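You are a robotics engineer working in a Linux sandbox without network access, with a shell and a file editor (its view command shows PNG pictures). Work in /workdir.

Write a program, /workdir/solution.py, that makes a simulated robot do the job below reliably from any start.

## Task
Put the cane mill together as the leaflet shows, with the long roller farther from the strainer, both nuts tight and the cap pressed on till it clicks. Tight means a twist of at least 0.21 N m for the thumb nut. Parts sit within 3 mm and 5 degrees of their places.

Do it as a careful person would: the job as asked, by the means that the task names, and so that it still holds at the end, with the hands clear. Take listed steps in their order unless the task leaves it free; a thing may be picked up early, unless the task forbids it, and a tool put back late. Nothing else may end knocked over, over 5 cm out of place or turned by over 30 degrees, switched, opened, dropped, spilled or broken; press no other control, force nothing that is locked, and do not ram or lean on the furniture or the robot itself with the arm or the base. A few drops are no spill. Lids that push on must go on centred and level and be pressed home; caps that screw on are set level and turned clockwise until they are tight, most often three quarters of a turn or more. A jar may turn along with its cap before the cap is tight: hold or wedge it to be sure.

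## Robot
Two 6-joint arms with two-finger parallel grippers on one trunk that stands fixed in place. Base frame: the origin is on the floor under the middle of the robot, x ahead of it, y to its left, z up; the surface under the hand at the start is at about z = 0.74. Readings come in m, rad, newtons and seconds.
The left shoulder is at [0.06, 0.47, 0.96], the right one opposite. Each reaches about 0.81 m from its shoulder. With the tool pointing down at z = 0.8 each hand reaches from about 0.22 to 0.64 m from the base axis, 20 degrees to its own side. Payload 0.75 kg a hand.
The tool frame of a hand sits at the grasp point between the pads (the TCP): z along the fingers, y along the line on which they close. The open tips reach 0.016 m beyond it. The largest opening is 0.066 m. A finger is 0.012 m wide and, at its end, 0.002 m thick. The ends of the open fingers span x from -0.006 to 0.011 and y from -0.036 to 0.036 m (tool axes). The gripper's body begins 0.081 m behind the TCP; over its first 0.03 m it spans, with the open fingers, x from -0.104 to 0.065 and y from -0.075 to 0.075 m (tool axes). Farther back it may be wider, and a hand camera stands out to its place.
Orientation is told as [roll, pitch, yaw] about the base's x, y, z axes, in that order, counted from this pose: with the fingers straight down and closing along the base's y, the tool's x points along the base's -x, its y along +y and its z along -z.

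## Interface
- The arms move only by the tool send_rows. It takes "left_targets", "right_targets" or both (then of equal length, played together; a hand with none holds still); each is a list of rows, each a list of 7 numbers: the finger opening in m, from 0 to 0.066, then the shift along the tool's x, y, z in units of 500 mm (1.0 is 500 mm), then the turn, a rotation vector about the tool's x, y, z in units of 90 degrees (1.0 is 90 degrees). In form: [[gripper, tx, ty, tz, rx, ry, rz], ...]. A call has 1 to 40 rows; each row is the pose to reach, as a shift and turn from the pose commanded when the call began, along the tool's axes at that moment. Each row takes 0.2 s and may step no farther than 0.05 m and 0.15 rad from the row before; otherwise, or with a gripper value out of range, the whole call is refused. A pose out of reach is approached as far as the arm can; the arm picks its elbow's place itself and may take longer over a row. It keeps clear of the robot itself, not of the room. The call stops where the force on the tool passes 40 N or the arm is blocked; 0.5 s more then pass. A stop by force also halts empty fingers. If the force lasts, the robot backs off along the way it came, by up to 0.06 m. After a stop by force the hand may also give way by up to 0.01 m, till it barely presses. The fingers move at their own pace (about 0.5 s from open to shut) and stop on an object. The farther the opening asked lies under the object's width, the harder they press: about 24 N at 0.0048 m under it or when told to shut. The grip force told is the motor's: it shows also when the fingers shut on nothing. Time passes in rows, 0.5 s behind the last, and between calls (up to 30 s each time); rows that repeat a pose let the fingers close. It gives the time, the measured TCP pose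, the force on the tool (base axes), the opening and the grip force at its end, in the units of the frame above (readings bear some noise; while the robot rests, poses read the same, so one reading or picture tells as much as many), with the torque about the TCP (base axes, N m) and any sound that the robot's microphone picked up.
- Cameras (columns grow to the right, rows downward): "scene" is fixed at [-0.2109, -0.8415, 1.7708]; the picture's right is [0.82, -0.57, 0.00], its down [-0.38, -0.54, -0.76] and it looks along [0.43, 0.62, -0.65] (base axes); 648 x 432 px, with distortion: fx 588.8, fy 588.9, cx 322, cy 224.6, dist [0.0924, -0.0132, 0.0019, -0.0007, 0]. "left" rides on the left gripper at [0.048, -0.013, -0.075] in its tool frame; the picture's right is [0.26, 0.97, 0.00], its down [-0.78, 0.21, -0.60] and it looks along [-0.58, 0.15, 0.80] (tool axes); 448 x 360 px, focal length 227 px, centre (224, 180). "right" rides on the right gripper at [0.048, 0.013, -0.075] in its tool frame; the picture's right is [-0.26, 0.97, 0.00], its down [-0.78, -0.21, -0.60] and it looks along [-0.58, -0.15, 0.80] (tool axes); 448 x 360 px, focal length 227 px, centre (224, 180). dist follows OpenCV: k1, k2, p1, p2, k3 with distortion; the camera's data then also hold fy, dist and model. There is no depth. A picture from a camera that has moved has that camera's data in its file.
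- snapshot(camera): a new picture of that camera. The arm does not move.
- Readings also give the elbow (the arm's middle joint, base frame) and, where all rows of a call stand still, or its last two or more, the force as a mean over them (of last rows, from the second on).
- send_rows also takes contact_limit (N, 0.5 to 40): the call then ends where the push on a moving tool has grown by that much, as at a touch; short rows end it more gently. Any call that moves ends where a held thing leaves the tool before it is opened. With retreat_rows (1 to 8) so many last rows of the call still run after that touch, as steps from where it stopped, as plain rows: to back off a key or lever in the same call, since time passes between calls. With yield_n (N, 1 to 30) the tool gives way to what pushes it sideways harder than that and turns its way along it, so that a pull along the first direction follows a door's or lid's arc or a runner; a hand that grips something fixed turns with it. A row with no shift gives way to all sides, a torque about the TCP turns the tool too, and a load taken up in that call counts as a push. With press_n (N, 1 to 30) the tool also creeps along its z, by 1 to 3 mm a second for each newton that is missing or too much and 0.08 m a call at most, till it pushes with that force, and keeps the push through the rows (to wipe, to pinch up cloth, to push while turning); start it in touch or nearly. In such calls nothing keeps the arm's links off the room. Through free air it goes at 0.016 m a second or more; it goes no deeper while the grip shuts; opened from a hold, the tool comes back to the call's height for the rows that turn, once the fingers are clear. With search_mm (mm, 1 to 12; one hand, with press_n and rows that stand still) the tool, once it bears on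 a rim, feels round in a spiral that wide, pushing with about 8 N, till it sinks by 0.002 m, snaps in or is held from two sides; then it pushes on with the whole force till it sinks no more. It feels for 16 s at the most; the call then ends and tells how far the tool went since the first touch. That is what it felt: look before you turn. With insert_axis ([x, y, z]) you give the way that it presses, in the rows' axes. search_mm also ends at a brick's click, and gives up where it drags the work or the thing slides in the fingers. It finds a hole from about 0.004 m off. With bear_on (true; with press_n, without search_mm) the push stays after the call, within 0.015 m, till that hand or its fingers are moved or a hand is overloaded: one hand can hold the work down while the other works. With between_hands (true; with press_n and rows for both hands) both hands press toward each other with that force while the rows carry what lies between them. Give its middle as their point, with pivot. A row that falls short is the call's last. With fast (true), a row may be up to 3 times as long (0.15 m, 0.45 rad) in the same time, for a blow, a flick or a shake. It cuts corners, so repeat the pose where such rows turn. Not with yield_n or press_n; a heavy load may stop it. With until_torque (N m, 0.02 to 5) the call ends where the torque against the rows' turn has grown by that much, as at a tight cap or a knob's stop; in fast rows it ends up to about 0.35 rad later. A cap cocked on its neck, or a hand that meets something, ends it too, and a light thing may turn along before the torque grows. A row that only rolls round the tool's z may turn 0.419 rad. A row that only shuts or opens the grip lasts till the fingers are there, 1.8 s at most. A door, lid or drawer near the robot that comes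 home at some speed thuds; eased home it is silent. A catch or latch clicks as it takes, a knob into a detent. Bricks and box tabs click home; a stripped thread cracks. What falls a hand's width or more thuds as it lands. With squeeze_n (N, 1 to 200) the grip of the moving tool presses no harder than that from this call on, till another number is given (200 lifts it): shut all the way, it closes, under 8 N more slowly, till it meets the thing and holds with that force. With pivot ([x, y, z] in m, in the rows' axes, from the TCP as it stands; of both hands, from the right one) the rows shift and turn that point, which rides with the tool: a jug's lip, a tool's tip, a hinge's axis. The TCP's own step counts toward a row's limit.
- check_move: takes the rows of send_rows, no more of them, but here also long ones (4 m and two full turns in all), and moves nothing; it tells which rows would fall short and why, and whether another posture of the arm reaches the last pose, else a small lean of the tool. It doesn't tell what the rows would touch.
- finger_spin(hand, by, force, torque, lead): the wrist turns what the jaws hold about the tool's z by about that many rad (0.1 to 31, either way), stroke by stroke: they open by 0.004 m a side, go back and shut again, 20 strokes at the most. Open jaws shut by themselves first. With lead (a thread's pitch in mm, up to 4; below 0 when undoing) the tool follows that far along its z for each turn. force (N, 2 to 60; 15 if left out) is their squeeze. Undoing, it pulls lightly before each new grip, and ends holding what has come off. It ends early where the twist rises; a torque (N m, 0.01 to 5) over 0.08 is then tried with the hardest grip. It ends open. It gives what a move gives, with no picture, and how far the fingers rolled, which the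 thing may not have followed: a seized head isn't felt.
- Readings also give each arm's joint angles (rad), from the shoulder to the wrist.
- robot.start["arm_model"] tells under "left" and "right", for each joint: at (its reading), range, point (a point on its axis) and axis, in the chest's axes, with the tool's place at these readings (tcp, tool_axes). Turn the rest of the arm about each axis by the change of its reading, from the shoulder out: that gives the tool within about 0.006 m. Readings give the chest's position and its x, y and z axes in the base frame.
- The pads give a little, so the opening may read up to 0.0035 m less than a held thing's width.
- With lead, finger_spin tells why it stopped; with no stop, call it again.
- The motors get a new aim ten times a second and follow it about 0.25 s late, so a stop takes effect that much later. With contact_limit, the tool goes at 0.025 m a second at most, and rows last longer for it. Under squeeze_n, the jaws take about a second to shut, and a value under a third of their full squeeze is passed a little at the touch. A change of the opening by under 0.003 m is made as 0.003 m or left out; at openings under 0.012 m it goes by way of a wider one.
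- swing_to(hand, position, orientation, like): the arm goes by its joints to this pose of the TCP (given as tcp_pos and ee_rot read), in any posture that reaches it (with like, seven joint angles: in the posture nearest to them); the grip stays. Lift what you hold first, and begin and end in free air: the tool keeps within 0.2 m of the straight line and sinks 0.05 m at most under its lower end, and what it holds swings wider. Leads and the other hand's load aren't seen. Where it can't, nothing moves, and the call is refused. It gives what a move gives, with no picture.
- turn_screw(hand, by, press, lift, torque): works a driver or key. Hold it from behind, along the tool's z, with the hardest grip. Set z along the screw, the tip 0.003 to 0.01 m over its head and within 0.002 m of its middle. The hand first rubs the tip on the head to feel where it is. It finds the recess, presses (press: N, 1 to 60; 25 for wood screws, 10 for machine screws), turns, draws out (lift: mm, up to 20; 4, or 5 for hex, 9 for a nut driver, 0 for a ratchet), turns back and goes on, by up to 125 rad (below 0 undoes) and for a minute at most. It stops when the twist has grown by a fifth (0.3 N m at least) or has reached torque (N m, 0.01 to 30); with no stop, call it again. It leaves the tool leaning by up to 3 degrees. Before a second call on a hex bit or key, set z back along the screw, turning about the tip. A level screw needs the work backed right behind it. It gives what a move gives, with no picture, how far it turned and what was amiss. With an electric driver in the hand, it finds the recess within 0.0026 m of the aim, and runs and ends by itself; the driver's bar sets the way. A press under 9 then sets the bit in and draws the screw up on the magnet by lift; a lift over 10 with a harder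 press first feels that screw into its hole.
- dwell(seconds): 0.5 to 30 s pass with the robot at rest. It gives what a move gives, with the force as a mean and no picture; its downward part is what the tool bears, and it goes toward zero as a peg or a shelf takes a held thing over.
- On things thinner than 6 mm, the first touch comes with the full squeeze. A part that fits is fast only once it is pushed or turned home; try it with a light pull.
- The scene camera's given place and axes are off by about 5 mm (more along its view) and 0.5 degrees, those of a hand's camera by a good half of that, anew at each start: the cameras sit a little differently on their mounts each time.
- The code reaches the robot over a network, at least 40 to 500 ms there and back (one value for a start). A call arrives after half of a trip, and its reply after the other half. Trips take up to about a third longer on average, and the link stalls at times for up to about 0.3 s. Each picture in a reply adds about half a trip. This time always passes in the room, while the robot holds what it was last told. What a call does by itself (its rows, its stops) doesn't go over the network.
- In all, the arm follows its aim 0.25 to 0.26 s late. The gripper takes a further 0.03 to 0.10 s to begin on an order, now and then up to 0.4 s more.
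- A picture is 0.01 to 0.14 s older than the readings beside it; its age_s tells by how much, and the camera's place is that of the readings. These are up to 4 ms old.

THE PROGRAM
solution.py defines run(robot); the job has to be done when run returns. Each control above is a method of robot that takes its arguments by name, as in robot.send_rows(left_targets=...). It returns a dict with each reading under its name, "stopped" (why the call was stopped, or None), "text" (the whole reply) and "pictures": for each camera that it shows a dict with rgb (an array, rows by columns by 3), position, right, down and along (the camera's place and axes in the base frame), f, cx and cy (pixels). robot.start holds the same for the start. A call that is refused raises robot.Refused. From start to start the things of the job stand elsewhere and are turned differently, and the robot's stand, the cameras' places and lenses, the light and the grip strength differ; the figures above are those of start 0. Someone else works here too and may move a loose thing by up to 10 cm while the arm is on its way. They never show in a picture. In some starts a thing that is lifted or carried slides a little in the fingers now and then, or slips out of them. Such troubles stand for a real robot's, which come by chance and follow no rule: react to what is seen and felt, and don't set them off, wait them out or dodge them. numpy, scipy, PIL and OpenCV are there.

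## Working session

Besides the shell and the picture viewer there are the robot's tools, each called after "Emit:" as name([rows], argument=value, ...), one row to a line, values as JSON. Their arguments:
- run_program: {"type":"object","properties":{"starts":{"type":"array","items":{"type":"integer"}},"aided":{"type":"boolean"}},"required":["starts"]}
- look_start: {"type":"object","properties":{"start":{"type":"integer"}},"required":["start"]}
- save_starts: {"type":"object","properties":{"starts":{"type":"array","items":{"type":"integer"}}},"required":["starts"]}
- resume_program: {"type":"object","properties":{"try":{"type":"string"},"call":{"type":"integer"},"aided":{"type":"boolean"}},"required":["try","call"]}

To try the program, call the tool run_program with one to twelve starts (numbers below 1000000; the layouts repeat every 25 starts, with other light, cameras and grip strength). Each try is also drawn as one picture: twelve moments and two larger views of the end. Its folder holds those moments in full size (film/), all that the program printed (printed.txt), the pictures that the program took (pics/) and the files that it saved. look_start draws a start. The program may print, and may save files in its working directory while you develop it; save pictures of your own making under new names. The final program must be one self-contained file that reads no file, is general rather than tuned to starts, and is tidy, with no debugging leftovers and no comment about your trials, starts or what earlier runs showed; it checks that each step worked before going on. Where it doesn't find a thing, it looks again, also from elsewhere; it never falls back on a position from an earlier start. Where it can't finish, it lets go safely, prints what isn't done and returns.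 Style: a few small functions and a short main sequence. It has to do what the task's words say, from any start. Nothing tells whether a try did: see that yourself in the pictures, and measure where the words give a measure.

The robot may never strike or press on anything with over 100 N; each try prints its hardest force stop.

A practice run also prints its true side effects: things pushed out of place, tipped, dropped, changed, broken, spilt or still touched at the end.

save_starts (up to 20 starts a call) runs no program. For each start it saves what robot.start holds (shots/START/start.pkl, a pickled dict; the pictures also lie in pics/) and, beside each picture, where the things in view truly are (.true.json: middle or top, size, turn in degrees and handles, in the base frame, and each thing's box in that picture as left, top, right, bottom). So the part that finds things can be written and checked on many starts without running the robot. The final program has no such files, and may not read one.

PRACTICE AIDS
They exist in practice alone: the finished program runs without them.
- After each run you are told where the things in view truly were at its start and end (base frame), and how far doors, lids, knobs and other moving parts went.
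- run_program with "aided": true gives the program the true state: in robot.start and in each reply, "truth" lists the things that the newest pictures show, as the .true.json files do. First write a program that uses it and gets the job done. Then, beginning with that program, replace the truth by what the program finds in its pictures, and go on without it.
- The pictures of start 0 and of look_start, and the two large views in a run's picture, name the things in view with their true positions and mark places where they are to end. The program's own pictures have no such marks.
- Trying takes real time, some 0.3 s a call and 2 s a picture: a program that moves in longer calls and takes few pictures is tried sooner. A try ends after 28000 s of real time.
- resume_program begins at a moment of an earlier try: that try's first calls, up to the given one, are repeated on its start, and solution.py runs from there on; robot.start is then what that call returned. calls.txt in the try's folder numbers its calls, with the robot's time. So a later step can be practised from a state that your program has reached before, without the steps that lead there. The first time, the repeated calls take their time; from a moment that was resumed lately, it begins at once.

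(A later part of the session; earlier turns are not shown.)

```bash
cd /workdir; cat src/i_cell.py src/j_find.py
```

```text
# ---------------------------------------------------------------- the work place

class Seat:
    """A part's place in the mill, the heights over it at which the part may catch, the height to let go at (mm),
    and the roller whose shaft it goes over."""

    def __init__(self, kind, place, gates, drop=3.5, shaft=None):
        self.kind, self.place, self.gates, self.drop = kind, pose(np.array(place) * MM), np.array(gates) * MM, drop * MM
        self.rise, self.shaft = self.gates[0] + 0.012, shaft


SEATS = ([Seat("bush", (0, y, 47), [11], 9) for y in (SEAT_Y, -SEAT_Y)] + [Seat("strainer", (-46.2, -71.9, 31.7), [12])]
         + [Seat(SHORT, (0, -SEAT_Y, 50.3), [16.5]), Seat(LONG, (0, SEAT_Y, 50.3), [16.5])]
         + [Seat("guide", (-51, 0, 43.6), [15]), Seat("bridge", (0, 0, 136), [70, 25])]
         + [Seat("bush", (0, SEAT_Y, 135.9), [70, 59], 15, LONG), Seat("bush", (0, -SEAT_Y, 135.9), [42], 15, SHORT)]
         + [Seat("nut", (0, y, 146.6), [14], 10) for y in (POST_Y, -POST_Y)]
         + [Seat("gear", (0, SEAT_Y, 156), [49.5, 39], 5, LONG), Seat("gear", (0, -SEAT_Y, 156), [21.6], 5.5, SHORT)]
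         + [Seat("crank", (0, SEAT_Y, 178), [27.5, 17], 5.5, LONG), Seat("cap", (0, SEAT_Y, 195), [10.5], 7, LONG)])
KEYED, THREAD = ("gear", "crank"), 7.5 * MM


class Part:
    """A part as it was last seen or left, with how sure its turn is. A nut's height is the thread that it has yet to run down."""

    def __init__(self, kind, T, tumbled=False):
        self.kind, self.pose, self.tumbled, self.seat = kind, T, tumbled, None
        self.sureness, self.height, self.stopovers = 0.0, THREAD, 0

    @property
    def shape(self):
        return SHAPES[self.kind].at(self.pose)


def end_for_end(kind):
    """The turn that leaves a part's bulk where it is, the other way up."""
    return pose(UP * (2 * ROLLER_MIDDLE if kind in ROLLERS else edge_points(SHAPES[kind])[:, 2].max()), about(0, np.pi))


def lookalikes(kind, T, tumbled=False):
    """The poses that a part may truly have when it seems from afar to have this one."""
    twists = {"gear": np.arange(-45, 45, 7.5), "nut": (0, -12, 12), LONG: range(-45, 45, 15), SHORT: range(-45, 45, 15)}.get(kind, (0,))
    poses = [T @ pose(yaw=np.radians(twist)) for twist in twists]
    poses += [T @ pose(rotation=about(1, droop)) for droop in (0.07, 0.14) if kind == "crank"]
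    reversible = abs(T[2, 2]) < 0.9 if kind in ROLLERS else tumbled and kind in ("bush", "nut", "cap", "gear")
    return poses + [twisted @ end_for_end(kind) for twisted in poses if reversible]


class Cell:
    """The two arms and what is known of the things on the table."""

    def __init__(self, robot):
        self.arms = [Arm(robot, side) for side in ("left", "right")]
        self.busy, self.hold = self.arms[1], None
        self.mill, self.first_place, self.table, self.area, self.parts, self.fixtures = None, None, None, None, [], []
        self.setbacks, self.dice, self.tumbled, self.rollers_told = 0, np.random.default_rng(0), set(), False

    def whim(self):
        """A chance share in a choice's score, so that a way that fails is not tried over and over."""
        return self.dice.uniform(0, 0.12 * self.setbacks)

    def loose(self, kind):
        return [part for part in self.parts if part.kind == kind and not part.seat]

    def seated(self, kind):
        return [part for part in self.parts if part.kind == kind and part.seat]

    def occupant(self, seat):
        return next((part for part in self.parts if part.seat is seat), None)

    def lose(self, part):
        """Forgets a part that has fallen from the fingers or from its seat, and may lie any way up."""
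        self.parts.remove(part)
        self.tumbled.add(part.kind)

    def missing(self):
        return list((collections.Counter(seat.kind for seat in SEATS) - collections.Counter(part.kind for part in self.parts)).elements())

    def on_mill(self, part):
        return np.all(np.abs(apply(inverse(self.mill), part.pose[:3, 3])[:2] - TRAY.mean(0) * MM) < np.ptp(TRAY, axis=0) * MM / 2)

    def shapes(self, without=None):
        return [UNKNOWN if self.mill is None else BASE.at(self.mill)] + [part.shape for part in self.parts if part is not without]

    def terrain(self, without=None, besides=()):
        return Terrain([STAND, *besides] + self.fixtures + self.shapes(without))

    def assembly(self, without=None):
        """The mill as far as it is built, in its own frame."""
        return sum((part.shape.at(inverse(self.mill)) for part in self.parts if part.seat and part is not without), BASE)

    def goals(self, seat):
        """The poses in which a part fits a seat."""
        T = self.mill @ seat.place
        for shaft in self.seated(seat.shaft):
            T[:3, :3] = shaft.pose[:3, :3]
        return spins(T, 4) if seat.kind in KEYED else turns_of(seat.kind, T, 2 * HEADINGS)

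    def spots(self, part, tilt):
        """Poses in which a part, so tilted, would lie on the table and clear of the other things."""
        balls = load_balls(SHAPES[part.kind])
        attitudes = [about(2, 2 * np.pi * k / HEADINGS) @ about(1, side) for side in {tilt, -tilt} for k in range(HEADINGS)]
        points = [balls[:, :3] @ R.T for R in attitudes]
        places = np.stack(np.meshgrid(*(np.arange(low, high, 0.045) for low, high in zip(*self.area))), -1).reshape(-1, 2)
        terrain, spots = self.terrain(part), []
        for R, body in zip(attitudes, points):
            middle = (body.min(0) + body.max(0)) / 2
            free = terrain.gaps(np.c_[places, np.full(len(places), TABLE_Z + 0.02)][:, None] + (body - middle)[::3] * [1, 1, 0]).min(1) > 0.0199
            spots += [pose([*place - middle[:2], TABLE_Z - body[:, 2].min()], R) for place in places[free]]
        return np.array(spots)

    def travel(self, arm, T, terrain, load=None, rungs=RUNGS[1:]):
        """Rises, crosses over and comes down to a tool pose, by the way that keeps clearest."""
        risk, across, descent = arm.route(T, terrain, load, rungs)
        if rungs[0]: P(' travel risk %.1f' % risk, len(across), len(descent))  # dbg
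        arm.follow(across, pace=0.6 if arm.burden else 0.8 if descent else 0.95)
        if descent or (load is None and arm.opening < OPEN):
            arm.follow(descent, OPEN if load is None else None)

    def park(self, arm):
        self.travel(arm, pose([0.3, arm.shoulder[1] * 0.95, 1.08], aimed(0, 0.2)), self.terrain(), rungs=RUNGS)

    def use(self, arm):
        if self.busy is not arm:
            self.park(self.busy)
        self.busy = arm

    def sight_mill(self, view, guess, cover=None, doubt=1.0, without=None):
        """Where this arm, in this posture, sees the mill."""
        T, found, count = fit(self.assembly(without), guess, [view], np.repeat([0.003, 0.008], 3) * doubt, cover, search=5 * (doubt > 0.5), reaches=(4, 3, 2))
        note('mill', self.busy, view, 'base', T, found, self); self.found = found  # dbg
        if found < 0.25 and count > 150 and doubt > 0.5:
            raise Setback("the mill is not where it was")
        return T if found > 0.25 and count > 40 else guess

    def sight_part(self, view, part, guesses, doubt, search):
        """Finds a loose part anew from close by, or else forgets it."""
        near = [other.shape for other in self.parts if other is not part and np.linalg.norm(other.pose[:3, 3] - part.pose[:3, 3]) < 0.2]
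        sway, terrain = 0.008 if abs(np.cos(tilt_of(part.pose))) > 0.995 else 0.08, self.terrain(part)
        T, found, _ = max((fit(SHAPES[part.kind], guess, [view], [doubt, doubt, 0.004, sway, sway, 8 * doubt], sum(near, BASE.at(self.mill)),
                               search=search, reaches=(6, 4, 3, 2)) for guess in guesses),
                          key=lambda result: result[1] * terrain.bears(SHAPES[part.kind].at(result[0])) ** 0.5
                          * (1 + 0.04 * result[0][:3, 2] @ part.pose[:3, 2]))
        note('table', self.busy, view, part.kind, T, found, self)  # dbg
        P(' see', mm(difference(T, part.pose)), 'f %.2f' % found)  # dbg
        if found < 0.42 - FAINTNESS.get(part.kind, 0):
            self.parts.remove(part)
            raise Setback(f"the {part.kind} is not where it was")
        part.pose = T

    def sight_turn(self, view, part, seen, cover=Shape()):
        """Measures how a seated roller or gear is turned, weighed against what was seen before. Gives its pose as the arm sees it."""
        place, others = seen @ inverse(self.mill) @ part.pose, self.assembly(part).at(seen) + cover
        period = np.pi / 2 if part.kind in SHAFT_ENDS else np.pi / 6
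        T, found, count = max((fit(SHAFT_ENDS.get(part.kind, SHAPES[part.kind]), place @ pose(yaw=yaw), [view],
                                   [0.0007, 0.0007, 0.001, 0.001, 0.001, 0.15], others, search=2, reaches=(3, 2, 2))
                               for yaw in np.arange(-3, 3) * period / 6), key=lambda result: result[1])
        P('  turn', part.kind, mm(difference(T, place)), 'f %.2f' % found, count, 'yaw %.0f' % np.degrees(yaw_of(T))); truth(part)  # dbg
        note('shaft', self.busy, view, part.kind, T, found, self)  # dbg
        if found < 0.45 or count < 25:
            return place
        turn, weight = yaw_of(inverse(place) @ T), count * (found - 0.4)
        change = wrap(turn, period)
        change *= weight / (weight + part.sureness) if abs(change) < 0.2 else weight > part.sureness
        part.pose, part.sureness = part.pose @ pose(yaw=change), min(0.7 * part.sureness + weight, 20)
        return T @ pose(yaw=change - turn)

    def sight_shafts(self, view, seen):
        for roller in (self.seated(LONG) + self.seated(SHORT)) * len(self.seated("bridge")):
            self.sight_turn(view, roller, seen)


# ---------------------------------------------------------------- finding things in many pictures at once

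# Means and spreads of lightness, red over green, yellow over blue (logarithms against the table's) and of roughness.
COLOURS = {"table": [(-0.05, 0.005, 0.015, 0.1), (0.1, 0.025, 0.04, 0.2)],
           "steel": [(-0.4, -0.025, -0.05, 0.5), (0.3, 0.035, 0.075, 0.35)],
           "black": [(-1.5, -0.05, -0.12, 0.6), (0.4, 0.04, 0.06, 0.4)],
           "green": [(-0.9, -0.65, -0.11, 0.5), (0.4, 0.2, 0.07, 0.5)],
           "red": [(-0.75, 1.0, 0.45, 0.5), (0.35, 0.3, 0.17, 0.5)],
           "bronze": [(-0.6, 0.22, 0.55, 0.5), (0.5, 0.12, 0.22, 0.5)]}
PAINT = {"bridge": "green", "crank": "green", "gear": "black", "nut": "black", "bush": "bronze", "cap": "red"}
COMPACT = ("bush", "strainer", "nut", "gear", "cap")
LOOKS_ALIKE = {"guide": 2 * np.pi, "crank": 2 * np.pi, "bridge": np.pi, "gear": np.pi / 2}
OVERHEAD = View({"rgb": np.zeros((480, 480, 3), np.uint8), "f": 1000, "cx": 240, "cy": 240}, pose(UP, np.diag([1, -1, -1])))


def traits(view):
    """Each pixel's share in the colours and the way its edge would run if level, weighted by how steeply it looks down."""
    flat = np.float32((np.stack(np.meshgrid(*map(np.arange, view.mask.shape[::-1])), -1) - view.centre) / view.focal)
    rays = np.float32(np.dstack([flat, np.ones(view.mask.shape)]) @ view.camera[:3, :3].T)
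    weight = np.maximum(-unit(rays)[..., 2], 0) ** 4 * ~view.mask / (view.eye[2] - TABLE_Z) ** 2
    ground = view.eye + rays * (TABLE_Z - view.eye[2]) / np.minimum(rays[..., 2:], -1e-3)
    rgb = cv2.GaussianBlur(view.rgb.astype(np.float32), (0, 0), 0.6) + 4
    dx, dy = (slope * SLOPE_UNIT for slope in view.slopes)
    energy = np.sum(dx * dx + dy * dy, -1)
    rough = cv2.GaussianBlur(energy / (energy + 0.04 ** 2), (0, 0), 1.5)
    samples = rgb[(weight > 0) & (rough < 0.3) & (np.abs(ground[..., 0] - 0.5) < 0.2) & (np.abs(ground[..., 1]) < 0.48)]
    if len(samples) < 3000:
        samples, weight = rgb.reshape(-1, 3), 0 * weight
    warmth = samples[:, 0] - samples[:, 2]
    tints = np.log(rgb / np.median(samples[warmth >= np.median(warmth)], 0)) @ [[1 / 3, 1, 0.5], [1 / 3, -1, 0.5], [1 / 3, 0, -1]]
    shares = np.dstack([(1 + np.sum(((np.dstack([tints, rough]) - mean) / spread) ** 2, -1) / 6) ** -5 / np.prod(spread)
                        for mean, spread in COLOURS.values()])
    right, down, along = view.camera[0, :3] + 1j * view.camera[1, :3]
    doubled = np.sum((dx * (right - flat[..., :1] * along) + dy * (down - flat[..., 1:] * along)) ** 2, -1)
    doubled *= energy / (energy + 0.07 ** 2) / (np.abs(doubled) + 1e-12)
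    layers = np.concatenate([shares / shares.sum(-1, keepdims=True), np.dstack([doubled.real, doubled.imag, np.ones_like(weight)])], -1, dtype=np.float32)
    return cv2.pyrDown(layers * np.float32(500 * np.minimum(weight, 60))[..., None]).astype(np.int16)


def inner_points(shape, count):
    """Points spread through a shape's solids."""
    corners = edge_points(shape)
    points = np.random.default_rng(0).uniform(corners.min(0), corners.max(0), (30 * count, 3))
    inside = np.any(np.all(np.c_[points, np.ones(len(points))] @ shape.solids.transpose(0, 2, 1) < -0.0005, 2), 0)
    return points[inside][:count]


def attitudes(shape, tilts, sides=1, period=2 * np.pi):
    """Rotations in families: a shape tilted (degrees) to so many sides, each with the yaws to try; on end they repeat by the period."""
    radius = np.linalg.norm(np.ptp(edge_points(shape), axis=0)) / 2
    return [(about(1, np.radians(tilt)) @ about(2, 2 * np.pi * side / sides), np.arange(0, 2 * np.pi if tilt % 180 else period, 0.01 / radius))
            for tilt in tilts for side in range(sides if tilt % 180 else 1)]


class Volume:
    """What the views agree on, at each point of the room over the table."""
    CELL, CORNER, SIZE = np.array([3, 3, 4]) * MM, np.array([0.13, -0.66, TABLE_Z]), (240, 440)

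    def __init__(self, views, height):
        self.views, images = views, [traits(view) for view in views]
        self.layers = np.zeros((len(COLOURS) + 2, *self.SIZE, int(height / self.CELL[2]) + 1), np.int8)
        for level in range(self.layers.shape[-1]):
            total = np.zeros((*self.SIZE, len(self.layers) + 1), np.float32)
            for view, image in zip(views, images):
                plane = np.c_[[0, self.CELL[1], 0], [self.CELL[0], 0, 0], self.CORNER + level * self.CELL * UP - view.eye]
                matrix = np.diag([0.5, 0.5, 1]) @ view.lens @ view.camera[:3, :3].T @ plane
                total += cv2.warpPerspective(image, matrix, self.SIZE[::-1], flags=cv2.INTER_LINEAR | cv2.WARP_INVERSE_MAP)
            self.layers[..., level] = np.moveaxis(100 * total[..., :-1] / (total[..., -1:] + 150), -1, 0)
        bare = cv2.morphologyEx((self.layers[0, ..., 0] > 50).astype(np.uint8), cv2.MORPH_OPEN, np.ones((9, 9), np.uint8))
        border = max(cv2.findContours(bare, cv2.RETR_EXTERNAL, cv2.CHAIN_APPROX_SIMPLE)[0], key=cv2.contourArea)
        self.table = np.argwhere(cv2.fillConvexPoly(np.zeros_like(bare), cv2.convexHull(border), 1)) * self.CELL[:2] + self.CORNER[:2]

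    def read(self, layer, places, offsets):
        """A layer's values (0 to 1) at each offset (columns) from each place (rows)."""
        cells, steps = (np.rint(points / self.CELL).astype(np.int32) for points in (places - self.CORNER, offsets))
        _, _, width, height = self.layers.shape
        columns = ((cells[:, 0] * width + cells[:, 1]) * height)[:, None] + (steps[:, 0] * width + steps[:, 1]) * height
        return np.take(self.layers[layer], columns + np.clip(cells[:, 2:] + steps[:, 2], 0, height - 1), mode="clip") * np.float32(0.01)

    def explain(self, shape, colour):
        """Fades a colour around a thing that accounts for it."""
        corners = np.rint((edge_points(shape) - self.CORNER) / self.CELL).astype(np.int32)[:, 1::-1]
        area = cv2.fillConvexPoly(np.zeros(self.SIZE, np.uint8), cv2.convexHull(corners.copy()), 1)
        self.layers[list(COLOURS).index(colour), cv2.dilate(area, np.ones((7, 7), np.uint8)) > 0] //= 3

    def search(self, shape, colour, families, terrain, count, places, painted=None):
        """The likeliest poses, best first, of a shape that rests on the terrain. It has the colour all over or in a painted part."""
        layer, body = list(COLOURS).index(colour), inner_points(painted or shape, 40)
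        middle, hull, found = body.mean(0), load_balls(shape)[:, :3], []
        places = np.c_[places, terrain.heights(places)]
        paint = self.read(layer, places, np.outer(np.arange(4, 40, 8) * MM, UP)).max(1)
        coarse = np.all(np.rint((places - self.CORNER) / self.CELL)[:, :2] % 2 == 0, 1)
        places = places[(paint > 0.25) & (coarse | (len(families) == 1))]
        for tilted, yaws in families:
            feet = (hull - middle) @ tilted.T
            feet = feet[np.argsort(feet[:, 2])][::1 + len(feet) // 80]
            T = pose(-tilted @ middle - feet[0] * UP, tilted)
            edges, normals, _ = outline(shape.at(T), OVERHEAD, spacing=4)
            edges, normals = edges[::1 + len(edges) // 70], normals[::1 + len(edges) // 70] @ [1, -1j]
            for R in about(2, yaws):
                at = np.c_[places[:, :2], terrain.rest(places, (feet - feet[0] * UP) @ R.T)]
                paint = self.read(layer, at, apply(T, body) @ R.T).mean(1)
                at, paint = at[paint > 0.2], paint[paint > 0.2]
                doubled = (normals * (R[0, 0] + 1j * R[1, 0])) ** 2 / len(edges)
                scores = paint * (0.15 * paint + self.read(-2, at, edges @ R.T) @ doubled.real + self.read(-1, at, edges @ R.T) @ doubled.imag)
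                found += [(scores[i], pose(at[i], R) @ T) for i in peaks(at, scores, count)]
        ends = np.array([apply(T, [hull.min(0), hull.max(0)]).ravel() for _, T in found])
        return [found[i] for i in peaks(ends, np.array([score for score, _ in found]), count, 0.03)]


def best_views(views, T, count, others=Shape()):
    """The views that show most of a place, from nearest and steepest."""
    points = T[:3, 3] + np.r_[np.c_[0.025 * polygon(6), np.zeros(6)], [0.03 * UP]]

    def worth(view):
        sight = view.eye - T[:3, 3]
        shown = view.shows(view.project(points)) & ~hidden(others.solids, view.eye, points)
        return shown.mean() ** 2 * (sight @ view.camera[:3, 2] < 0) * sight[2] / (sight @ sight)
    return sorted(views, key=worth)[-count:]


def find_mill(views):
    """Where one arm's views show the mill, and how well it fits there."""
    volume = Volume(views, 0.06)
    guesses = volume.search(BASE, "steel", attitudes(BASE, [0]), Terrain([]), 8, volume.table[::3])
    fits = [fit(BASE, T, [view], [0.01] * 3 + [0.05] * 3, search=15, reaches=(8, 6, 4, 2))
            for _, T in guesses for view in best_views(views, T, 2)]
    T, found, _ = max(fits, key=lambda result: result[1] * min(result[2], 150), default=(pose(), 0, 0))
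    return pose([*T[:2, 3], TABLE_Z], yaw=yaw_of(T)), found


def find_fixtures(volume, mill):
    """The leaflet, which stands behind the mill, and the rollers' holder."""
    ground, fixtures = Terrain([BASE.at(mill)]), []
    behind = volume.table[volume.table[:, 0] > mill[0, 3] + 0.1]
    for score, T in volume.search(LEAFLET_FOOT, "steel", [(np.eye(3), np.arange(-0.6, 0.6, 0.03))], ground, 1, behind):
        fixtures += [LEAFLET.at(T)] * int(score > 0.12)
    free = volume.table[Terrain(fixtures).heights(volume.table) < TABLE_Z + 0.035]
    for score, T in volume.search(HOLDER, "bronze", attitudes(HOLDER, [0], period=np.pi), ground, 1, free):
        fixtures += [HOLDER.at(T)] * int(score > 0.25)
    return fixtures, free


HINT_SWAY = 0.03
TUMBLES = [about(2, yaw) @ about(1, tilt) for tilt, count in ((0, 1), (1, 6), (np.pi / 2, 10), (2.1, 6), (np.pi, 1))
           for yaw in np.arange(count) * 2 * np.pi / count]


def find_part(volume, kind, terrain, others, places, fallen, hints=()):
    """Where a part of this kind shows best, upright or also fallen, and how well it fits there."""
    middle = inner_points(SHAPES[kind], 40).mean(0)
    shape, sides = SHAPES[kind].at(pose(-middle)), 4 if kind in ("guide", "bridge", "crank") else 1
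    painted = CRANK_ARM.at(pose(-middle)) if kind == "crank" else None

    def match(score, guess, sway):
        views = best_views(volume.views, guess, 5, others)
        T, found, count = fit(shape, guess, views, [0.006, 0.006, 0.003, sway, sway, 0.15], others, search=4, reaches=(4, 3, 2))
        sights = [unit(view.eye - T[:3, 3]) for view in views if len(outline(shape.at(T), view, others)[0]) >= 8]
        parallax = np.ptp(sights, axis=0).max() if sights else 0
        found *= min(1, count / 60, 0.3 + 2.5 * parallax) * (1 if sway == HINT_SWAY else terrain.bears(shape.at(T)))
        return found * score ** 0.25 * (1 - sway), score, T, found

    matches = [(0, 0, pose(), 0)] + [match(0.3, T @ pose(middle), HINT_SWAY) for T in hints]
    for tilts, sway, count in [([0], 0.01, 6), (range(60, 121, 10) if kind in ROLLERS else range(15, 181, 15), 0.15, 14)][:1 + fallen]:
        families = attitudes(shape, tilts, sides, LOOKS_ALIKE.get(kind, 0.01))
        matches += [match(score, T, sway) for score, T in volume.search(shape, PAINT.get(kind, "steel"), families, terrain, count, places, painted)]
    if fallen and kind in COMPACT:
        merits, scores, poses, _ = map(np.array, zip(*matches))
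        for best, R in itertools.product(peaks(poses[:, :3, 3], merits, 3), TUMBLES):
            height = terrain.rest(poses[[best], :3, 3], load_balls(shape)[:, :3] @ R.T)[0]
            matches.append(match(scores[best], pose([*poses[best, :2, 3], height], R), 0.15))
    if fallen and kind in ROLLERS:
        matches += [match(score, T @ pose(-middle) @ end_for_end(kind) @ pose(middle), 0.15)
                    for _, score, T, _ in sorted(matches, key=lambda result: result[0])[-2:]]
    find_part.matches = [(m[0], m[2] @ pose(-middle), m[3]) for m in matches]  # dbg
    *_, T, found = max(matches, key=lambda result: result[0])
    flip = about(0, np.pi * (kind == "bridge" and T[2, 2] < 0))
    return T @ pose(rotation=flip) @ pose(-middle), found


def longest(rollers, views, others):
    """Which of these rollers' poses shows the long one's shaft best."""
    end = loft(square(5.1), [(1, 128), (1, 144.7)]) + PIN
    return np.argmax([fit(end, T, best_views(views, T @ pose(0.13 * UP), 5, others), [0.002] * 3 + [0.01, 0.01, 0.3], others, search=2)[1]
                      for T in rollers])
```

```bash
cd /workdir; cat src/l_survey.py src/g_plan.py
```

```text
# ---------------------------------------------------------------- taking stock

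# Where each hand looks over the table from: its reach (m), its heading toward the middle, its tilt and its spin (degrees).
LOOKOUTS = [(0.27, 12, -5, 0), (0.27, 52, -5, 0), (0.38, 70, 3, 0), (0.38, 44, 3, 0), (0.38, 16, 3, 0), (0.5, 28, 10, 0), (0.5, 54, 14, 0),
            (0.65, 56, 33, 170), (0.65, 34, 33, 170), (0.65, 10, 33, 170)]
# Views of one place: the distance (m), the heading against the straight way, the least tilt and the spin (rad).
MILL_VIEWS = [(0.3, 0.7, 0.25, 0.5), (0.27, 0, 0.3, 1), (0.26, 0, 0.45, 0), (0.27, 0, 0.3, -1), (0.3, -0.7, 0.25, -0.5), (0.36, 0, 0.6, 0)]
STEEP_VIEWS = [(0.26, 0.9, 0, 0), (0.26, 0, -0.3, 0), (0.26, -0.9, 0, 0), (0.26, -0.2, 0.1, 1.5), (0.26, 0, 0.1, 2.8)]
PLAINEST = ["bridge", "crank", "gear", "bush", "cap", "strainer", SHORT, LONG, "guide", "nut"]


def tour(cell, arm, tools):
    """Takes a picture from each tool pose, keeping above all that may stand on the table."""
    cell.use(arm)
    terrain, shots = Terrain([STAND, UNKNOWN] + cell.fixtures + cell.shapes()), []
    for T in tools:
        with contextlib.suppress(Setback):
            cell.travel(arm, T, terrain, rungs=RUNGS)
        shots.append(arm.snapshot())
    if arm.mount is arm.given_mount:
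        find_mount(arm, [picture for picture, _ in shots])
    return [arm.view(*shot) for shot in shots]


def look_round(cell, arm):
    tools, inward, swerve = [], -np.sign(arm.shoulder[1]), cell.dice.uniform(-0.15, 0.15) * (cell.mill is not None or cell.setbacks > 0)
    for reach, *angles in LOOKOUTS:
        heading, tilt, spin = np.radians(angles) * [inward, 1, inward] + [swerve, 0, 0]
        tools.append(pose(arm.shoulder * [1, 1, 0] + about(2, heading) @ [reach, 0, 1.03], aimed(heading, tilt) @ about(2, spin)))
    return tour(cell, arm, tools)


def look_closely(cell, arm, target, choices):
    terrain, (x, y, _), tools = Terrain([UNKNOWN] + cell.fixtures + cell.shapes()), arm.outward(pose(target)), []
    for distance, heading, tilt, spin in choices:
        axes = aimed(np.full(10, np.arctan2(y, x) + heading), tilt + 0.1 * np.arange(10)) @ about(2, spin)
        options = np.array([pose(target - R @ apply(arm.mount, unit(np.array([0, -0.3, 1])) * distance), R) for R in axes])
        options = raised(options, np.maximum(0.045 - terrain.clearance(options, gripper_balls(OPEN)), 0))
        tools += list(options[arm.ease(arm.backward(options)) > 0.4][:1])
    return tour(cell, arm, tools)


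def nearest_arms(cell, place):
    return sorted(cell.arms, key=lambda arm: np.linalg.norm(place - arm.shoulder) - 0.08 * (arm is cell.busy))


def find_bearings(cell):
    """Finds the mill and learns the arms' errors from it. Gives the views taken."""
    rounds = [look_round(cell, arm) for arm in cell.arms]
    mill, found = max(map(find_mill, rounds), key=lambda sight: sight[1])
    P('mill seen', mm(mill[:2, 3]), mm(yaw_of(mill)), found)  # dbg
    if found < 0.4:
        raise Setback("the mill is nowhere to be seen")
    views = sum(rounds + [look_closely(cell, arm, apply(mill, 0.05 * UP), MILL_VIEWS) for arm in cell.arms[::-1]], [])
    cell.mill = calibrate(cell.arms, views, mill)
    return views


def unexplained(cell, views):
    """The room as the views show it, with all known things faded."""
    volume = Volume(views, max(edge_points(shape)[:, 2].max() for shape in cell.shapes()) - TABLE_Z + 0.02)
    for shape, kind in zip(cell.shapes(), ["base"] + [part.kind for part in cell.parts]):
        volume.explain(shape, PAINT.get(kind, "steel"))
    if cell.table is None:
        cell.fixtures, free = find_fixtures(volume, cell.mill)
        cell.table = free[np.min([np.linalg.norm(free - arm.shoulder[:2], axis=1) for arm in cell.arms], 0) < 0.82]
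    for shape in cell.fixtures + [HANDLE.at(part.pose) for part in cell.parts if part.kind == "crank"]:
        volume.explain(shape, "bronze")
    return volume


def identify(cell, views, seat=None, around=None):
    """Finds the missing parts in the views, first those that stand plainly upright. What is in doubt gets a closer look."""
    volume = unexplained(cell, views)
    cell.rollers_told &= not set(ROLLERS) <= set(cell.missing())

    def find(room, kind, fallen, place, radius):
        places = cell.table if place is None else cell.table[np.linalg.norm(cell.table - place[:2], axis=1) < radius]
        hints = [raised(T, height) for height in (0, 0.008) for T in cell.goals(seat)[:1]] if seat and seat.kind == kind else []
        return find_part(room, SHORT if kind == LONG and not cell.rollers_told else kind, cell.terrain(), sum(cell.shapes(), Shape()), places, fallen, hints)

    for fallen, least in ((False, 0.58), (False, 0.48), (True, 0.48), (True, 0.48)):
        for kind in sorted(cell.missing(), key=lambda kind: (fallen and kind not in ROLLERS, PLAINEST.index(kind))):
            T, found = find(volume, kind, fallen, around, 0.22)
            P(' found', kind, fallen, 'f %.2f' % found, mm(T[:3, 3]), round(np.degrees(tilt_of(T))))  # dbg
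            if found > (0.3 if fallen else least):
                volume.explain(SHAPES[kind].at(T), PAINT.get(kind, "steel"))
            if fallen and 0.3 < found < 0.6:
                middle = edge_points(SHAPES[kind].at(T)).mean(0)
                closer = unexplained(cell, best_views(views, T, 3) + look_closely(cell, nearest_arms(cell, middle)[0], middle, STEEP_VIEWS))
                T, found, before = *find(closer, kind, True, middle, 0.06), found
                found = max(found, before * (np.linalg.norm(edge_points(SHAPES[kind].at(T)).mean(0) - middle) < 0.008))
                P('  closer', 'f %.2f' % found, mm(T[:3, 3]), round(np.degrees(tilt_of(T))))  # dbg
            if found > least - max(FAINTNESS.get(kind, 0), min(0.03 * cell.setbacks, 0.09)) * fallen:
                cell.parts.append(Part(kind, T, fallen or kind in cell.tumbled))
    if not cell.rollers_told and len(both := cell.loose(LONG) + cell.loose(SHORT)) == 2:
        long = longest([part.pose for part in both], views, BASE.at(cell.mill))
        both[long].kind, both[1 - long].kind, cell.rollers_told = LONG, SHORT, True


def survey(cell):
    views = find_bearings(cell)
    cell.first_place = cell.mill[:3, 3]
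    identify(cell, views)
    if cell.missing():
        identify(cell, sum((look_round(cell, arm) for arm in cell.arms), views[-12:]))
    places = np.array([part.pose[:2, 3] for part in cell.parts] + [cell.mill[:2, 3]])
    cell.area = np.maximum(places.min(0), [0.25, -0.5]), np.minimum(places.max(0), [0.67, 0.5])


def recheck(cell, views, place):
    """Follows the mill if it has moved, and forgets the loose parts near a place that are no longer there."""
    assembly, doubt = cell.assembly(), [0.004, 0.004, 0.001, 0.002, 0.002, 0.02]
    T, found, count = fit(assembly, cell.mill, best_views(views, cell.mill, 3), doubt, search=8)
    if count > 200 and found < 0.5 and (sight := find_mill(views))[1] > 0.45:
        anew = fit(assembly, sight[0], best_views(views, sight[0], 3), doubt, search=8)
        T, found, count = anew if anew[1] > found + 0.05 else (T, found, count)
    P(' recheck mill', mm(difference(T, cell.mill)), 'f %.2f' % found, count)  # dbg
    if count > 400 and found > 0.4 and np.linalg.norm(difference(T, cell.mill) / np.repeat([0.003, 0.02], 3)) > 1:
        change = pose([*T[:2, 3], TABLE_Z], yaw=yaw_of(T)) @ inverse(cell.mill)
        cell.mill = change @ cell.mill
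        for part in cell.parts:
            part.pose = change @ part.pose if part.seat else part.pose
    for part in [part for part in cell.parts if not part.seat and np.linalg.norm((part.pose[:3, 3] - place)[:2]) < 0.12]:
        others = sum(cell.shapes(part), Shape())
        _, found, count = fit(SHAPES[part.kind], part.pose, best_views(views, part.pose, 3, others), [0.003] * 3 + [0.02] * 3, others, search=4)
        if count > 60 and found < 0.35:
            P(' gone', part.kind, found)  # dbg
            cell.parts.remove(part)


def look_about(cell, place, seat=None):
    """Brings what is known up to date near a place."""
    views, place = [], np.r_[place[:2], min(cell.terrain().heights(place[None])[0], TABLE_Z + 0.08)]
    for arm in nearest_arms(cell, place):
        views += look_closely(cell, arm, place, STEEP_VIEWS)
        if len(views) > 2:
            recheck(cell, views, place)
            if cell.missing():
                identify(cell, views, seat, place)
            if not cell.missing():
                return


# ---------------------------------------------------------------- choosing grasps and carries

HEADINGS = 24
TILTS = (-48, -40, -30, -15, 0, 10, 20, 28, 35, 41, 47, 53, 60, 70, 80, 90)
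FALLEN_TILTS, FROM_BELOW, FAR_TILTS = (*TILTS, -90, -75, -60, 105, 120), range(120, 241, 15), (-44, -40, *range(36, 60, 2))


class Grip:
    """A way to hold a part: where the fingertips end on it and its width there (mm), at which tilts and from which sides (degrees).

    On a thin thing the fingers reach past that place by the depth (mm).
    """

    def __init__(self, tips, width, tilts, sides=(0,), cost=0.0, depth=0, inside=False):
        self.width, self.opening, self.inside = width * MM, min(OPEN, (width + 12) * MM), inside
        tilt, heading = (angles.ravel() for angles in np.meshgrid(np.radians(tilts), np.radians(sides)))
        self.tools = np.array([pose(np.array(tips) * MM - axes @ PAD, axes) for axes in aimed(heading, tilt)])
        self.tools = raised(self.tools, 0.005 * (np.cos(tilt) + np.sign(np.cos(tilt) + 0.3) * np.abs(np.sin(tilt)))) @ pose(depth * MM * UP)
        self.costs = cost + 0.2 * np.abs(wrap(tilt - 0.2, np.pi))


ROLLER_GRIPS = [Grip((0, 0, 50), 47.5, FALLEN_TILTS), Grip((0, 0, 84), 15.6, FALLEN_TILTS, cost=0.3)]
GRIPS = {
    "bush": [Grip((0, 0, 8.5), 31.5, FALLEN_TILTS), Grip((0, 0, 13), 31.5, FAR_TILTS, cost=1),
             Grip((0, 0, 10), 23.4, FROM_BELOW), Grip((0, 0, 17.5), 31.5, FROM_BELOW, cost=0.1)],
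    "strainer": [Grip((0, 0, 27), 12, FALLEN_TILTS), Grip((0, 0, 33), 12, FAR_TILTS, cost=1),
                 Grip((0, 0, 16), 41, (105, -105, *FROM_BELOW), cost=0.3)],
    LONG: ROLLER_GRIPS,
    SHORT: ROLLER_GRIPS,
    "guide": [Grip((15, 0, 69), 52, FALLEN_TILTS, (0, 180), depth=4), Grip((15, 0, 72.5), 4, TILTS, (90, 270), 0.2),
              Grip((7, 0, 48), 20.1, TILTS, (90, 270), 0.3, depth=-16), Grip((0.5, 0, 51), 40.4, (30, 40, *range(46, 70, 2), 75, 90, 105, 120), cost=0.8)],
    "bridge": [Grip((0, 0, 1.5), 48, TILTS, (90,)), Grip((0, 0, 3), 33, (-20, -10, 0, 10, 20, 28, 35, 41, 47), cost=0.6, inside=True)],
    "nut": [Grip((0, 0, 5), 30, FALLEN_TILTS), Grip((0, 0, 11), 30, FAR_TILTS, cost=1), Grip((0, 0, 14.5), 30, FROM_BELOW)],
    "gear": [Grip((0, 0, 12), 26, TILTS, range(0, 90, 15)), Grip((0, 0, 16), 26, FAR_TILTS, range(0, 90, 5), 1),
             Grip((0, 0, 10), 60.6, (90, 105, *FROM_BELOW), (0, 30, 60), 0.3)],
    "crank": [Grip((45, 0, 1.2), 16.6, TILTS, (0, 180)), Grip((106.9, 0, 30), 21.2, TILTS, range(0, 360, 15), 1)],
    "cap": [Grip((0, 0, 4), 24.4, FALLEN_TILTS), Grip((0, 0, 10), 24.4, FAR_TILTS, cost=1), Grip((0, 0, 12), 24.4, FROM_BELOW)],
}
SYMMETRY = {"guide": 1, "crank": 1, "bridge": 2, "gear": 4}


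def spins(T, count):
    return T @ np.array([pose(yaw=2 * np.pi * k / count) for k in range(count)])


def turns_of(kind, T, count=3 * HEADINGS):
    """The poses in which a part fills the same room as in T; so many of them if it is round."""
    return spins(T, SYMMETRY.get(kind, count))


def merits(arm, terrain, tools, opening, rise, most=1):
    """How well the arm reaches each tool pose from above and keeps clear there: 1 is well, under 0 not at all."""
    merit = np.minimum(arm.ease(arm.backward(tools)), arm.ease(arm.backward(raised(tools, rise))) + 0.15)
    merit = np.minimum(merit, most - 1.5 * np.abs(tools[:, 2, 1]))
    near = np.flatnonzero(merit > -0.2)
    if len(near):
        merit[near] = np.minimum(merit[near], (arm.clearance(terrain, tools[near], gripper_balls(opening)) + 0.002) / 0.011)
    return merit


@functools.cache
def fitting(kind, grip, up):
    """Which of a grip's tool poses can come down on the part without touching it, when this direction of it points up."""
    T = pose([0, 0, TABLE_Z + 0.4], Rotation.align_vectors([UP], [up])[0].as_matrix())
    balls = BODY_BALLS if grip.inside else gripper_balls(grip.opening)
    return Terrain([SHAPES[kind].at(T)], (-0.24, -0.24), (320, 320)).clearance(T @ grip.tools, balls) > 0.002


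def grasp_merits(arm, terrain, kind, grip, poses, rise=0.03, wanted=True):
    """The merit of each of a grip's tool poses (columns) with the part in each of these poses (rows)."""
    tools = poses[:, None] @ grip.tools
    sound = (np.abs(tools[..., 2, 1]) < 0.6) & (tools[..., 2, 2] < 0.1) & wanted
    for row in np.flatnonzero(sound.any(1)):
        sound[row] &= fitting(kind, grip, tuple(np.round(poses[row, 2, :3] * 20)))
    merit = np.full(sound.shape, -1.0)
    merit[sound] = merits(arm, terrain, tools[sound], grip.opening, rise)
    return merit


Plan = collections.namedtuple("Plan", "score ease part arm grip tool start goal seat")


class Carries:
    """The best carry of a part from each of some starts (rows) to each of some goals (columns), which are a seat's or on the table.

    An overloaded shoulder must not have to rise for it.
    """

    def __init__(self, cell, part, starts, goals, seat=None):
        self.cell, self.part, self.starts, self.goals, self.seat, self.ways = cell, part, starts, goals, seat, []
        self.scores, self.picks = np.full((len(starts), len(goals)), -1.0), np.zeros((len(starts), len(goals)), int)
        self.terrain, (drop, rise, hover) = cell.terrain(part), heights_at(seat)
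        for arm, grip in itertools.product(cell.arms, GRIPS[part.kind]):
            here, there = self.ends(arm, grip, [(starts, 0.03), (raised(goals, drop), rise - drop)])
            for k in np.flatnonzero((here.max(0) > 0) & (there.max(0) > 0)):
                first, last = arm.backward(starts @ grip.tools[k]), arm.backward(raised(goals, hover) @ grip.tools[k])
                steepest = np.where(arm.moment(first, WEIGHTS.get(part.kind, 0)) > SHOULDER_TORQUE - 0.3, first[:, 1], -9)
                arrival = np.minimum(there[:, k], (last[:, 2] - LIFTING_BEND) / 0.25)
                worst = np.minimum(np.minimum.outer(here[:, k], arrival), (last[:, 1] - steepest[:, None]) / 0.08)
                bonus = 0.3 * np.exp(-grip.costs[k] / 0.3) + 0.1 * np.exp(-np.abs(first[:, None, 3] - last[:, 3]) / 2) + cell.whim()
                score = np.minimum(worst, 1 - 0.5 * grip.costs[k].clip(0, 1)) + 0.1 * np.add.outer(here[:, k], there[:, k])
                score = np.where(worst > 0, score + bonus * np.minimum(1, 2 * worst), -1)
                self.picks[score > self.scores] = len(self.ways)
                self.scores = np.maximum(self.scores, score)
                self.ways.append((here[:, k], arm, grip, grip.tools[k]))

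    def ends(self, arm, grip, sides):
        """The grasps' merits at the starts and at the goals. Where there are many poses, only the likely grasps are judged."""
        found, wanted = {}, True
        for side in np.argsort([len(poses) for poses, _ in sides]):
            found[side] = grasp_merits(arm, self.terrain, self.part.kind, grip, *sides[side], wanted)
            worth = found[side].max(0) - 0.01 * grip.costs
            wanted = (worth > 0) & (np.argsort(np.argsort(-worth)) < 10 + 3000 // len(sides[1 - side][0]))
        return found[0], found[1]

    def hazard(self, plan):
        """What a heavy part risks on its way, as the arm cannot lift it freely."""
        ghost = copy.copy(plan.arm)
        ghost.burden, ghost.width, ghost.q = WEIGHTS[plan.part.kind], plan.grip.width, plan.arm.readings_for(plan.start @ plan.tool)
        end = raised(plan.goal @ plan.tool, self.seat.rise if self.seat else 0)
        return max(ghost.route(end, self.terrain, SHAPES[plan.part.kind].at(inverse(plan.tool)), RUNGS[1:])[0] - 3, 0) / 20

    def best(self, scores):
        """The plan for the goal that scores best once its hazard is taken off, if any is left."""
        plans = []
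        for goal in peaks(np.c_[self.goals[:, :2, 3], 0.05 * self.goals[:, :2, 0]], scores, 25):
            if all(plan.score < scores[goal] for plan in plans):
                start = self.scores[:, goal].argmax()
                eases, *way = self.ways[self.picks[start, goal]]
                plan = Plan(scores[goal], eases[start], self.part, *way, self.starts[start], self.goals[goal], self.seat)
                plans.append(plan._replace(score=plan.score - self.hazard(plan)) if self.part.kind in WEIGHTS else plan)
        return best_of(plans)


def best_of(plans):
    return max((plan for plan in plans if plan and plan.score > 0), key=lambda plan: plan.score, default=None)


def heights_at(seat):
    """The heights over a goal from and to which the hand has to reach, and that at which a heavy part arrives."""
    return (seat.drop - 0.0025, seat.rise, 0.07 * (seat.kind in WEIGHTS)) if seat else (0.0, 0.03, 0.0)


def plan_direct(cell, part, seat, start=None):
    carries = Carries(cell, part, turns_of(part.kind, part.pose if start is None else start), cell.goals(seat), seat)
    return carries.best(carries.scores.max(0))


def plan_stopover(cell, part, seat, spots, onward, handy):
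    """The best carry to one of these spots, by how well the seat is reached from there, or how near it is to a handy place."""
    carries = Carries(cell, part, turns_of(part.kind, part.pose), spots)
    first = carries.scores.max(0)
    away = np.linalg.norm(spots[:, None, :2, 3] - handy, axis=2).min(1) + 0.1 * np.linalg.norm(spots[:, :2, 3] - part.pose[:2, 3], axis=1)
    for _ in range(8):
        scores = 0.3 * np.minimum(first, 0.8) + 0.7 * np.clip(onward, 0, 1) * np.clip(10 * first, 0, 1) + 0.3 * np.exp(-away / 0.15)
        if not (plan := carries.best(scores * (first > 0))):
            return None
        gaps = np.linalg.norm((spots - plan.goal) * [0.1, 0.1, 0.1, 1], axis=(1, 2))
        spot, sequel = gaps.argmin(), plan_direct(cell, part, seat, plan.goal)
        prospect = sequel.score if sequel else 0
        P(' relay', len(spots), 'first %.2f onward %.2f' % (first[spot], onward[spot]), 'sequel %.2f' % prospect, round(plan.score, 2), mm(plan.goal[:2, 3]))  # dbg
        if onward[spot] < prospect + 0.4:
            break
        onward = np.where(gaps < 0.1, np.minimum(onward, prospect), onward)
    return plan._replace(score=max(0.75 * min(first[spot], prospect, plan.score), 0.02 * plan.score))


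def plan_relay(cell, part, seat):
    """A carry to a free spot from which the seat can be reached, or toward one; a fallen part is turned as far upright as can be."""
    handy, count = (), SYMMETRY.get(part.kind, HEADINGS)
    for tilt in (0, 90, 105, 180) if tilt_of(part.pose) > 0.5 else (0,):
        spots = cell.spots(part, np.radians(tilt))
        if not len(spots):
            continue
        onward = Carries(cell, part, spots, cell.goals(seat), seat).scores.max(1)
        if tilt == 0:
            alike = np.c_[spots[:, :2, 3], np.rint(np.arctan2(spots[:, 1, 0], spots[:, 0, 0]) * HEADINGS / (2 * np.pi)) % (HEADINGS // count)]
            groups = np.unique(alike, axis=0, return_inverse=True)[1].ravel()
            onward = ndimage.maximum(onward, groups, np.arange(groups.max() + 1))[groups]
            handy = np.unique(spots[onward > 0.7 * onward.max(), :2, 3], axis=0)
        if len(handy) and (plan := plan_stopover(cell, part, seat, spots, onward, handy)):
            return plan
    return None


def foreseen_merit(cell, turn, kind, poses, rise=0.03):
    """How well a part can be held in one of these poses once so many seats are filled."""
    terrain = Terrain([STAND, BASE.at(cell.mill)] + cell.fixtures + [SHAPES[seat.kind].at(cell.mill @ seat.place) for seat in SEATS[:turn]])
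    return max(grasp_merits(arm, terrain, kind, grip, poses, rise).max() for arm in cell.arms for grip in GRIPS[kind])


def shut_in(cell, part):
    """Whether a loose part will be hard to reach by its turn, with the mill built up in front of it."""
    turn = max(index for index, seat in enumerate(SEATS) if seat.kind == part.kind)
    return turn > 4 and foreseen_merit(cell, turn, part.kind, turns_of(part.kind, part.pose)) < 0.4


def too_far(cell):
    """Whether the mill stands so far off that the bridge could not be set on it."""
    turn, seat = next((index, seat) for index, seat in enumerate(SEATS) if seat.kind == "bridge")
    return foreseen_merit(cell, turn, seat.kind, raised(cell.goals(seat), seat.drop), seat.rise) < 0.4


def plan_ahead(cell, seat):
    """While the mill is still low, a carry that fetches a part out from behind it."""
    parts = [part for part in cell.parts if seat is SEATS[0] and cell.setbacks < 4 and shut_in(cell, part)]
    return best_of(plan_relay(cell, part, next(seat for seat in SEATS[5:] if seat.kind == part.kind)) for part in parts)


def choose(cell, seat):
    """The best next carry toward filling a seat. A part that has fallen into the mill goes first; one that is in the way is moved."""
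    loose = cell.loose(seat.kind)
    for parts in ([part for part in loose if cell.on_mill(part)], loose):
        plan = best_of(plan_direct(cell, part, seat) for part in parts)
        if not plan or plan.score < 0.7 * 0.5 ** plan.part.stopovers:
            plan = best_of([plan] + [plan_relay(cell, part, seat) for part in parts])
        if plan:
            return plan
    raise Setback(f"no {seat.kind} is within reach")
```

```bash
cd /workdir; cat dev/t21.py; python dev/t21.py 2>&1 | tail -50; cat dev/t18.py
```

```text
# heavy carries: greatest commanded shoulder angle vs reached
exec(open('/workdir/dev/rp.py').read())
import re
np.set_printoptions(precision=3,suppress=True,linewidth=200)
for d in sorted(glob.glob('/workdir/runs/04[2-4]_*')):
    run=d.split('/')[-1]; L=log(run); cell=ck(run,cks(run)[0])
    for arm in cell.arms:
        side=arm.side; cmd=tool_pose(L[0][2],side); q0=arm.angles(L[0][2])
        for n,(name,kw,r) in enumerate(L):
            if name=='swing_to': cmd=tool_pose(r,side)
            if name!='send_rows' or side+'_targets' not in kw: continue
            rows=np.array(kw[side+'_targets']); Ts=np.array([cmd@pose(x[1:4]*.5,rot(x[4:]*np.pi/2)) for x in rows]); q=arm.angles(r); cmd=Ts[-1]
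            w=r[side+'_gripper_width']; Q=arm.backward(Ts,.1)
            if rows[-1,0]==0 and (abs(w-.0156)<.0004 or abs(w-.0474)<.0003) and n<520 and len(rows)>10 and np.ptp(Q[:,0])>.1:
                creep=q[1]-max(q0[1],Q[:,1].max()+.015)
                if arm.moment(q,6)>11.5 and (creep>.01 or Q[:,2].min()<.3): print(run,n,len(rows),'q1 %.3f -> %.3f  cmd max %.3f end %.3f'%(q0[1],q[1],Q[:,1].max(),Q[-1,1]),'min q2 %.2f'%Q[:,2].min(),'M %.1f %.1f'%(arm.moment(q0,6),arm.moment(q,6)),'creep %.3f'%creep)
            q0=q
            if r['stopped']: cmd=tool_pose(r,side)
042_start103 220 28 q1 0.875 -> 0.967  cmd max 0.905 end 0.905 min q2 0.35 M 13.1 12.8 creep 0.047
042_start111 251 37 q1 0.897 -> 0.914  cmd max 0.888 end 0.887 min q2 0.52 M 12.7 11.8 creep 0.011
042_start111 208 38 q1 1.060 -> 1.127  cmd max 1.074 end 1.074 min q2 0.39 M 14.1 12.1 creep 0.038
042_start119 262 38 q1 1.109 -> 1.131  cmd max 1.060 end 1.050 min q2 0.47 M 14.0 12.6 creep 0.022
042_start120 248 40 q1 0.748 -> 0.796  cmd max 0.758 end 0.758 min q2 0.42 M 11.0 11.8 creep 0.023
042_start124 239 40 q1 1.153 -> 1.198  cmd max 1.155 end 1.143 min q2 0.36 M 12.9 14.0 creep 0.028
043_start102 400 37 q1 0.745 -> 0.797  cmd max 0.751 end 0.751 min q2 0.45 M 10.8 12.2 creep 0.031
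043_start102 221 37 q1 1.082 -> 1.155  cmd max 1.078 end 1.078 min q2 0.39 M 13.9 12.3 creep 0.062
043_start113 224 40 q1 0.815 -> 0.856  cmd max 0.807 end 0.789 min q2 0.46 M 10.6 12.8 creep 0.034
043_start118 410 18 q1 0.792 -> 0.808  cmd max 0.770 end 0.762 min q2 0.42 M 12.1 12.9 creep 0.016
043_start119 269 37 q1 1.072 -> 1.131  cmd max 1.061 end 1.061 min q2 0.42 M 14.0 12.7 creep 0.055
043_start120 268 28 q1 0.739 -> 0.760  cmd max 0.734 end 0.733 min q2 0.42 M 11.0 11.6 creep 0.011
044_start125 197 40 q1 0.746 -> 0.792  cmd max 0.749 end 0.749 min q2 0.44 M 10.3 12.2 creep 0.027
044_start125 349 40 q1 1.048 -> 1.055  cmd max 1.032 end 0.173 min q2 0.20 M 12.7 12.4 creep 0.007
044_start127 198 26 q1 1.077 -> 1.149  cmd max 1.065 end 1.065 min q2 0.40 M 13.9 13.5 creep 0.069
044_start127 214 26 q1 0.903 -> 0.973  cmd max 0.947 end 0.947 min q2 0.32 M 13.2 12.5 creep 0.011
044_start128 215 22 q1 0.834 -> 0.912  cmd max 0.937 end 0.937 min q2 0.22 M 13.0 12.7 creep -0.040
044_start128 217 14 q1 0.969 -> 1.049  cmd max 1.018 end 1.017 min q2 0.43 M 13.0 13.0 creep 0.016
044_start134 254 26 q1 0.890 -> 0.957  cmd max 0.870 end 0.829 min q2 0.45 M 13.0 12.0 creep 0.067
044_start134 285 21 q1 0.788 -> 0.844  cmd max 0.813 end 0.813 min q2 0.38 M 12.2 11.7 creep 0.017
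044_start136 221 40 q1 1.074 -> 1.173  cmd max 1.118 end 1.118 min q2 0.38 M 14.1 12.1 creep 0.041
044_start144 216 39 q1 1.090 -> 1.112  cmd max 1.076 end 1.076 min q2 0.41 M 14.0 12.6 creep 0.022
044_start149 310 40 q1 1.152 -> 1.192  cmd max 1.153 end 1.153 min q2 0.38 M 12.9 13.8 creep 0.024
# commanded vs measured joints: RUN side a b [rows]
exec(open('/workdir/dev/rp.py').read())
run,side,a,b=sys.argv[1],sys.argv[2],int(sys.argv[3]),int(sys.argv[4])
L=log(run); cell=cell_at(run,a); arm=cell.arms[side=='right']; n0=max(n for n in cks(run) if n<=a); cmd=arm.forward(arm.aim)
np.set_printoptions(precision=3,suppress=True,linewidth=200)
for n in range(n0+1,b+1):
    name,kw,r=L[n]
    if name!='send_rows' or side+'_targets' not in kw: continue
    rows=np.array(kw[side+'_targets']); Ts=[cmd@pose(x[1:4]*.5,rot(x[4:]*np.pi/2)) for x in rows]; q=arm.angles(r); cmd=Ts[-1]
    if n>=a:
        print(n,len(rows),'aim',arm.backward(cmd,.01),'got',q,'dz %.0f'%(1e3*(arm.forward(q)[2,3]-cmd[2,3])),'M %.1f'%arm.moment(q,6),'t',r['time_s'],(r['stopped'] or '')[:50])
        if r['stopped'] and len(sys.argv)>5:
            for i,T in enumerate(Ts): print('    ',i+1,arm.backward(T,.01),mm(T[:3,3]))
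    if r['stopped']: cmd=arm.forward(q)
```

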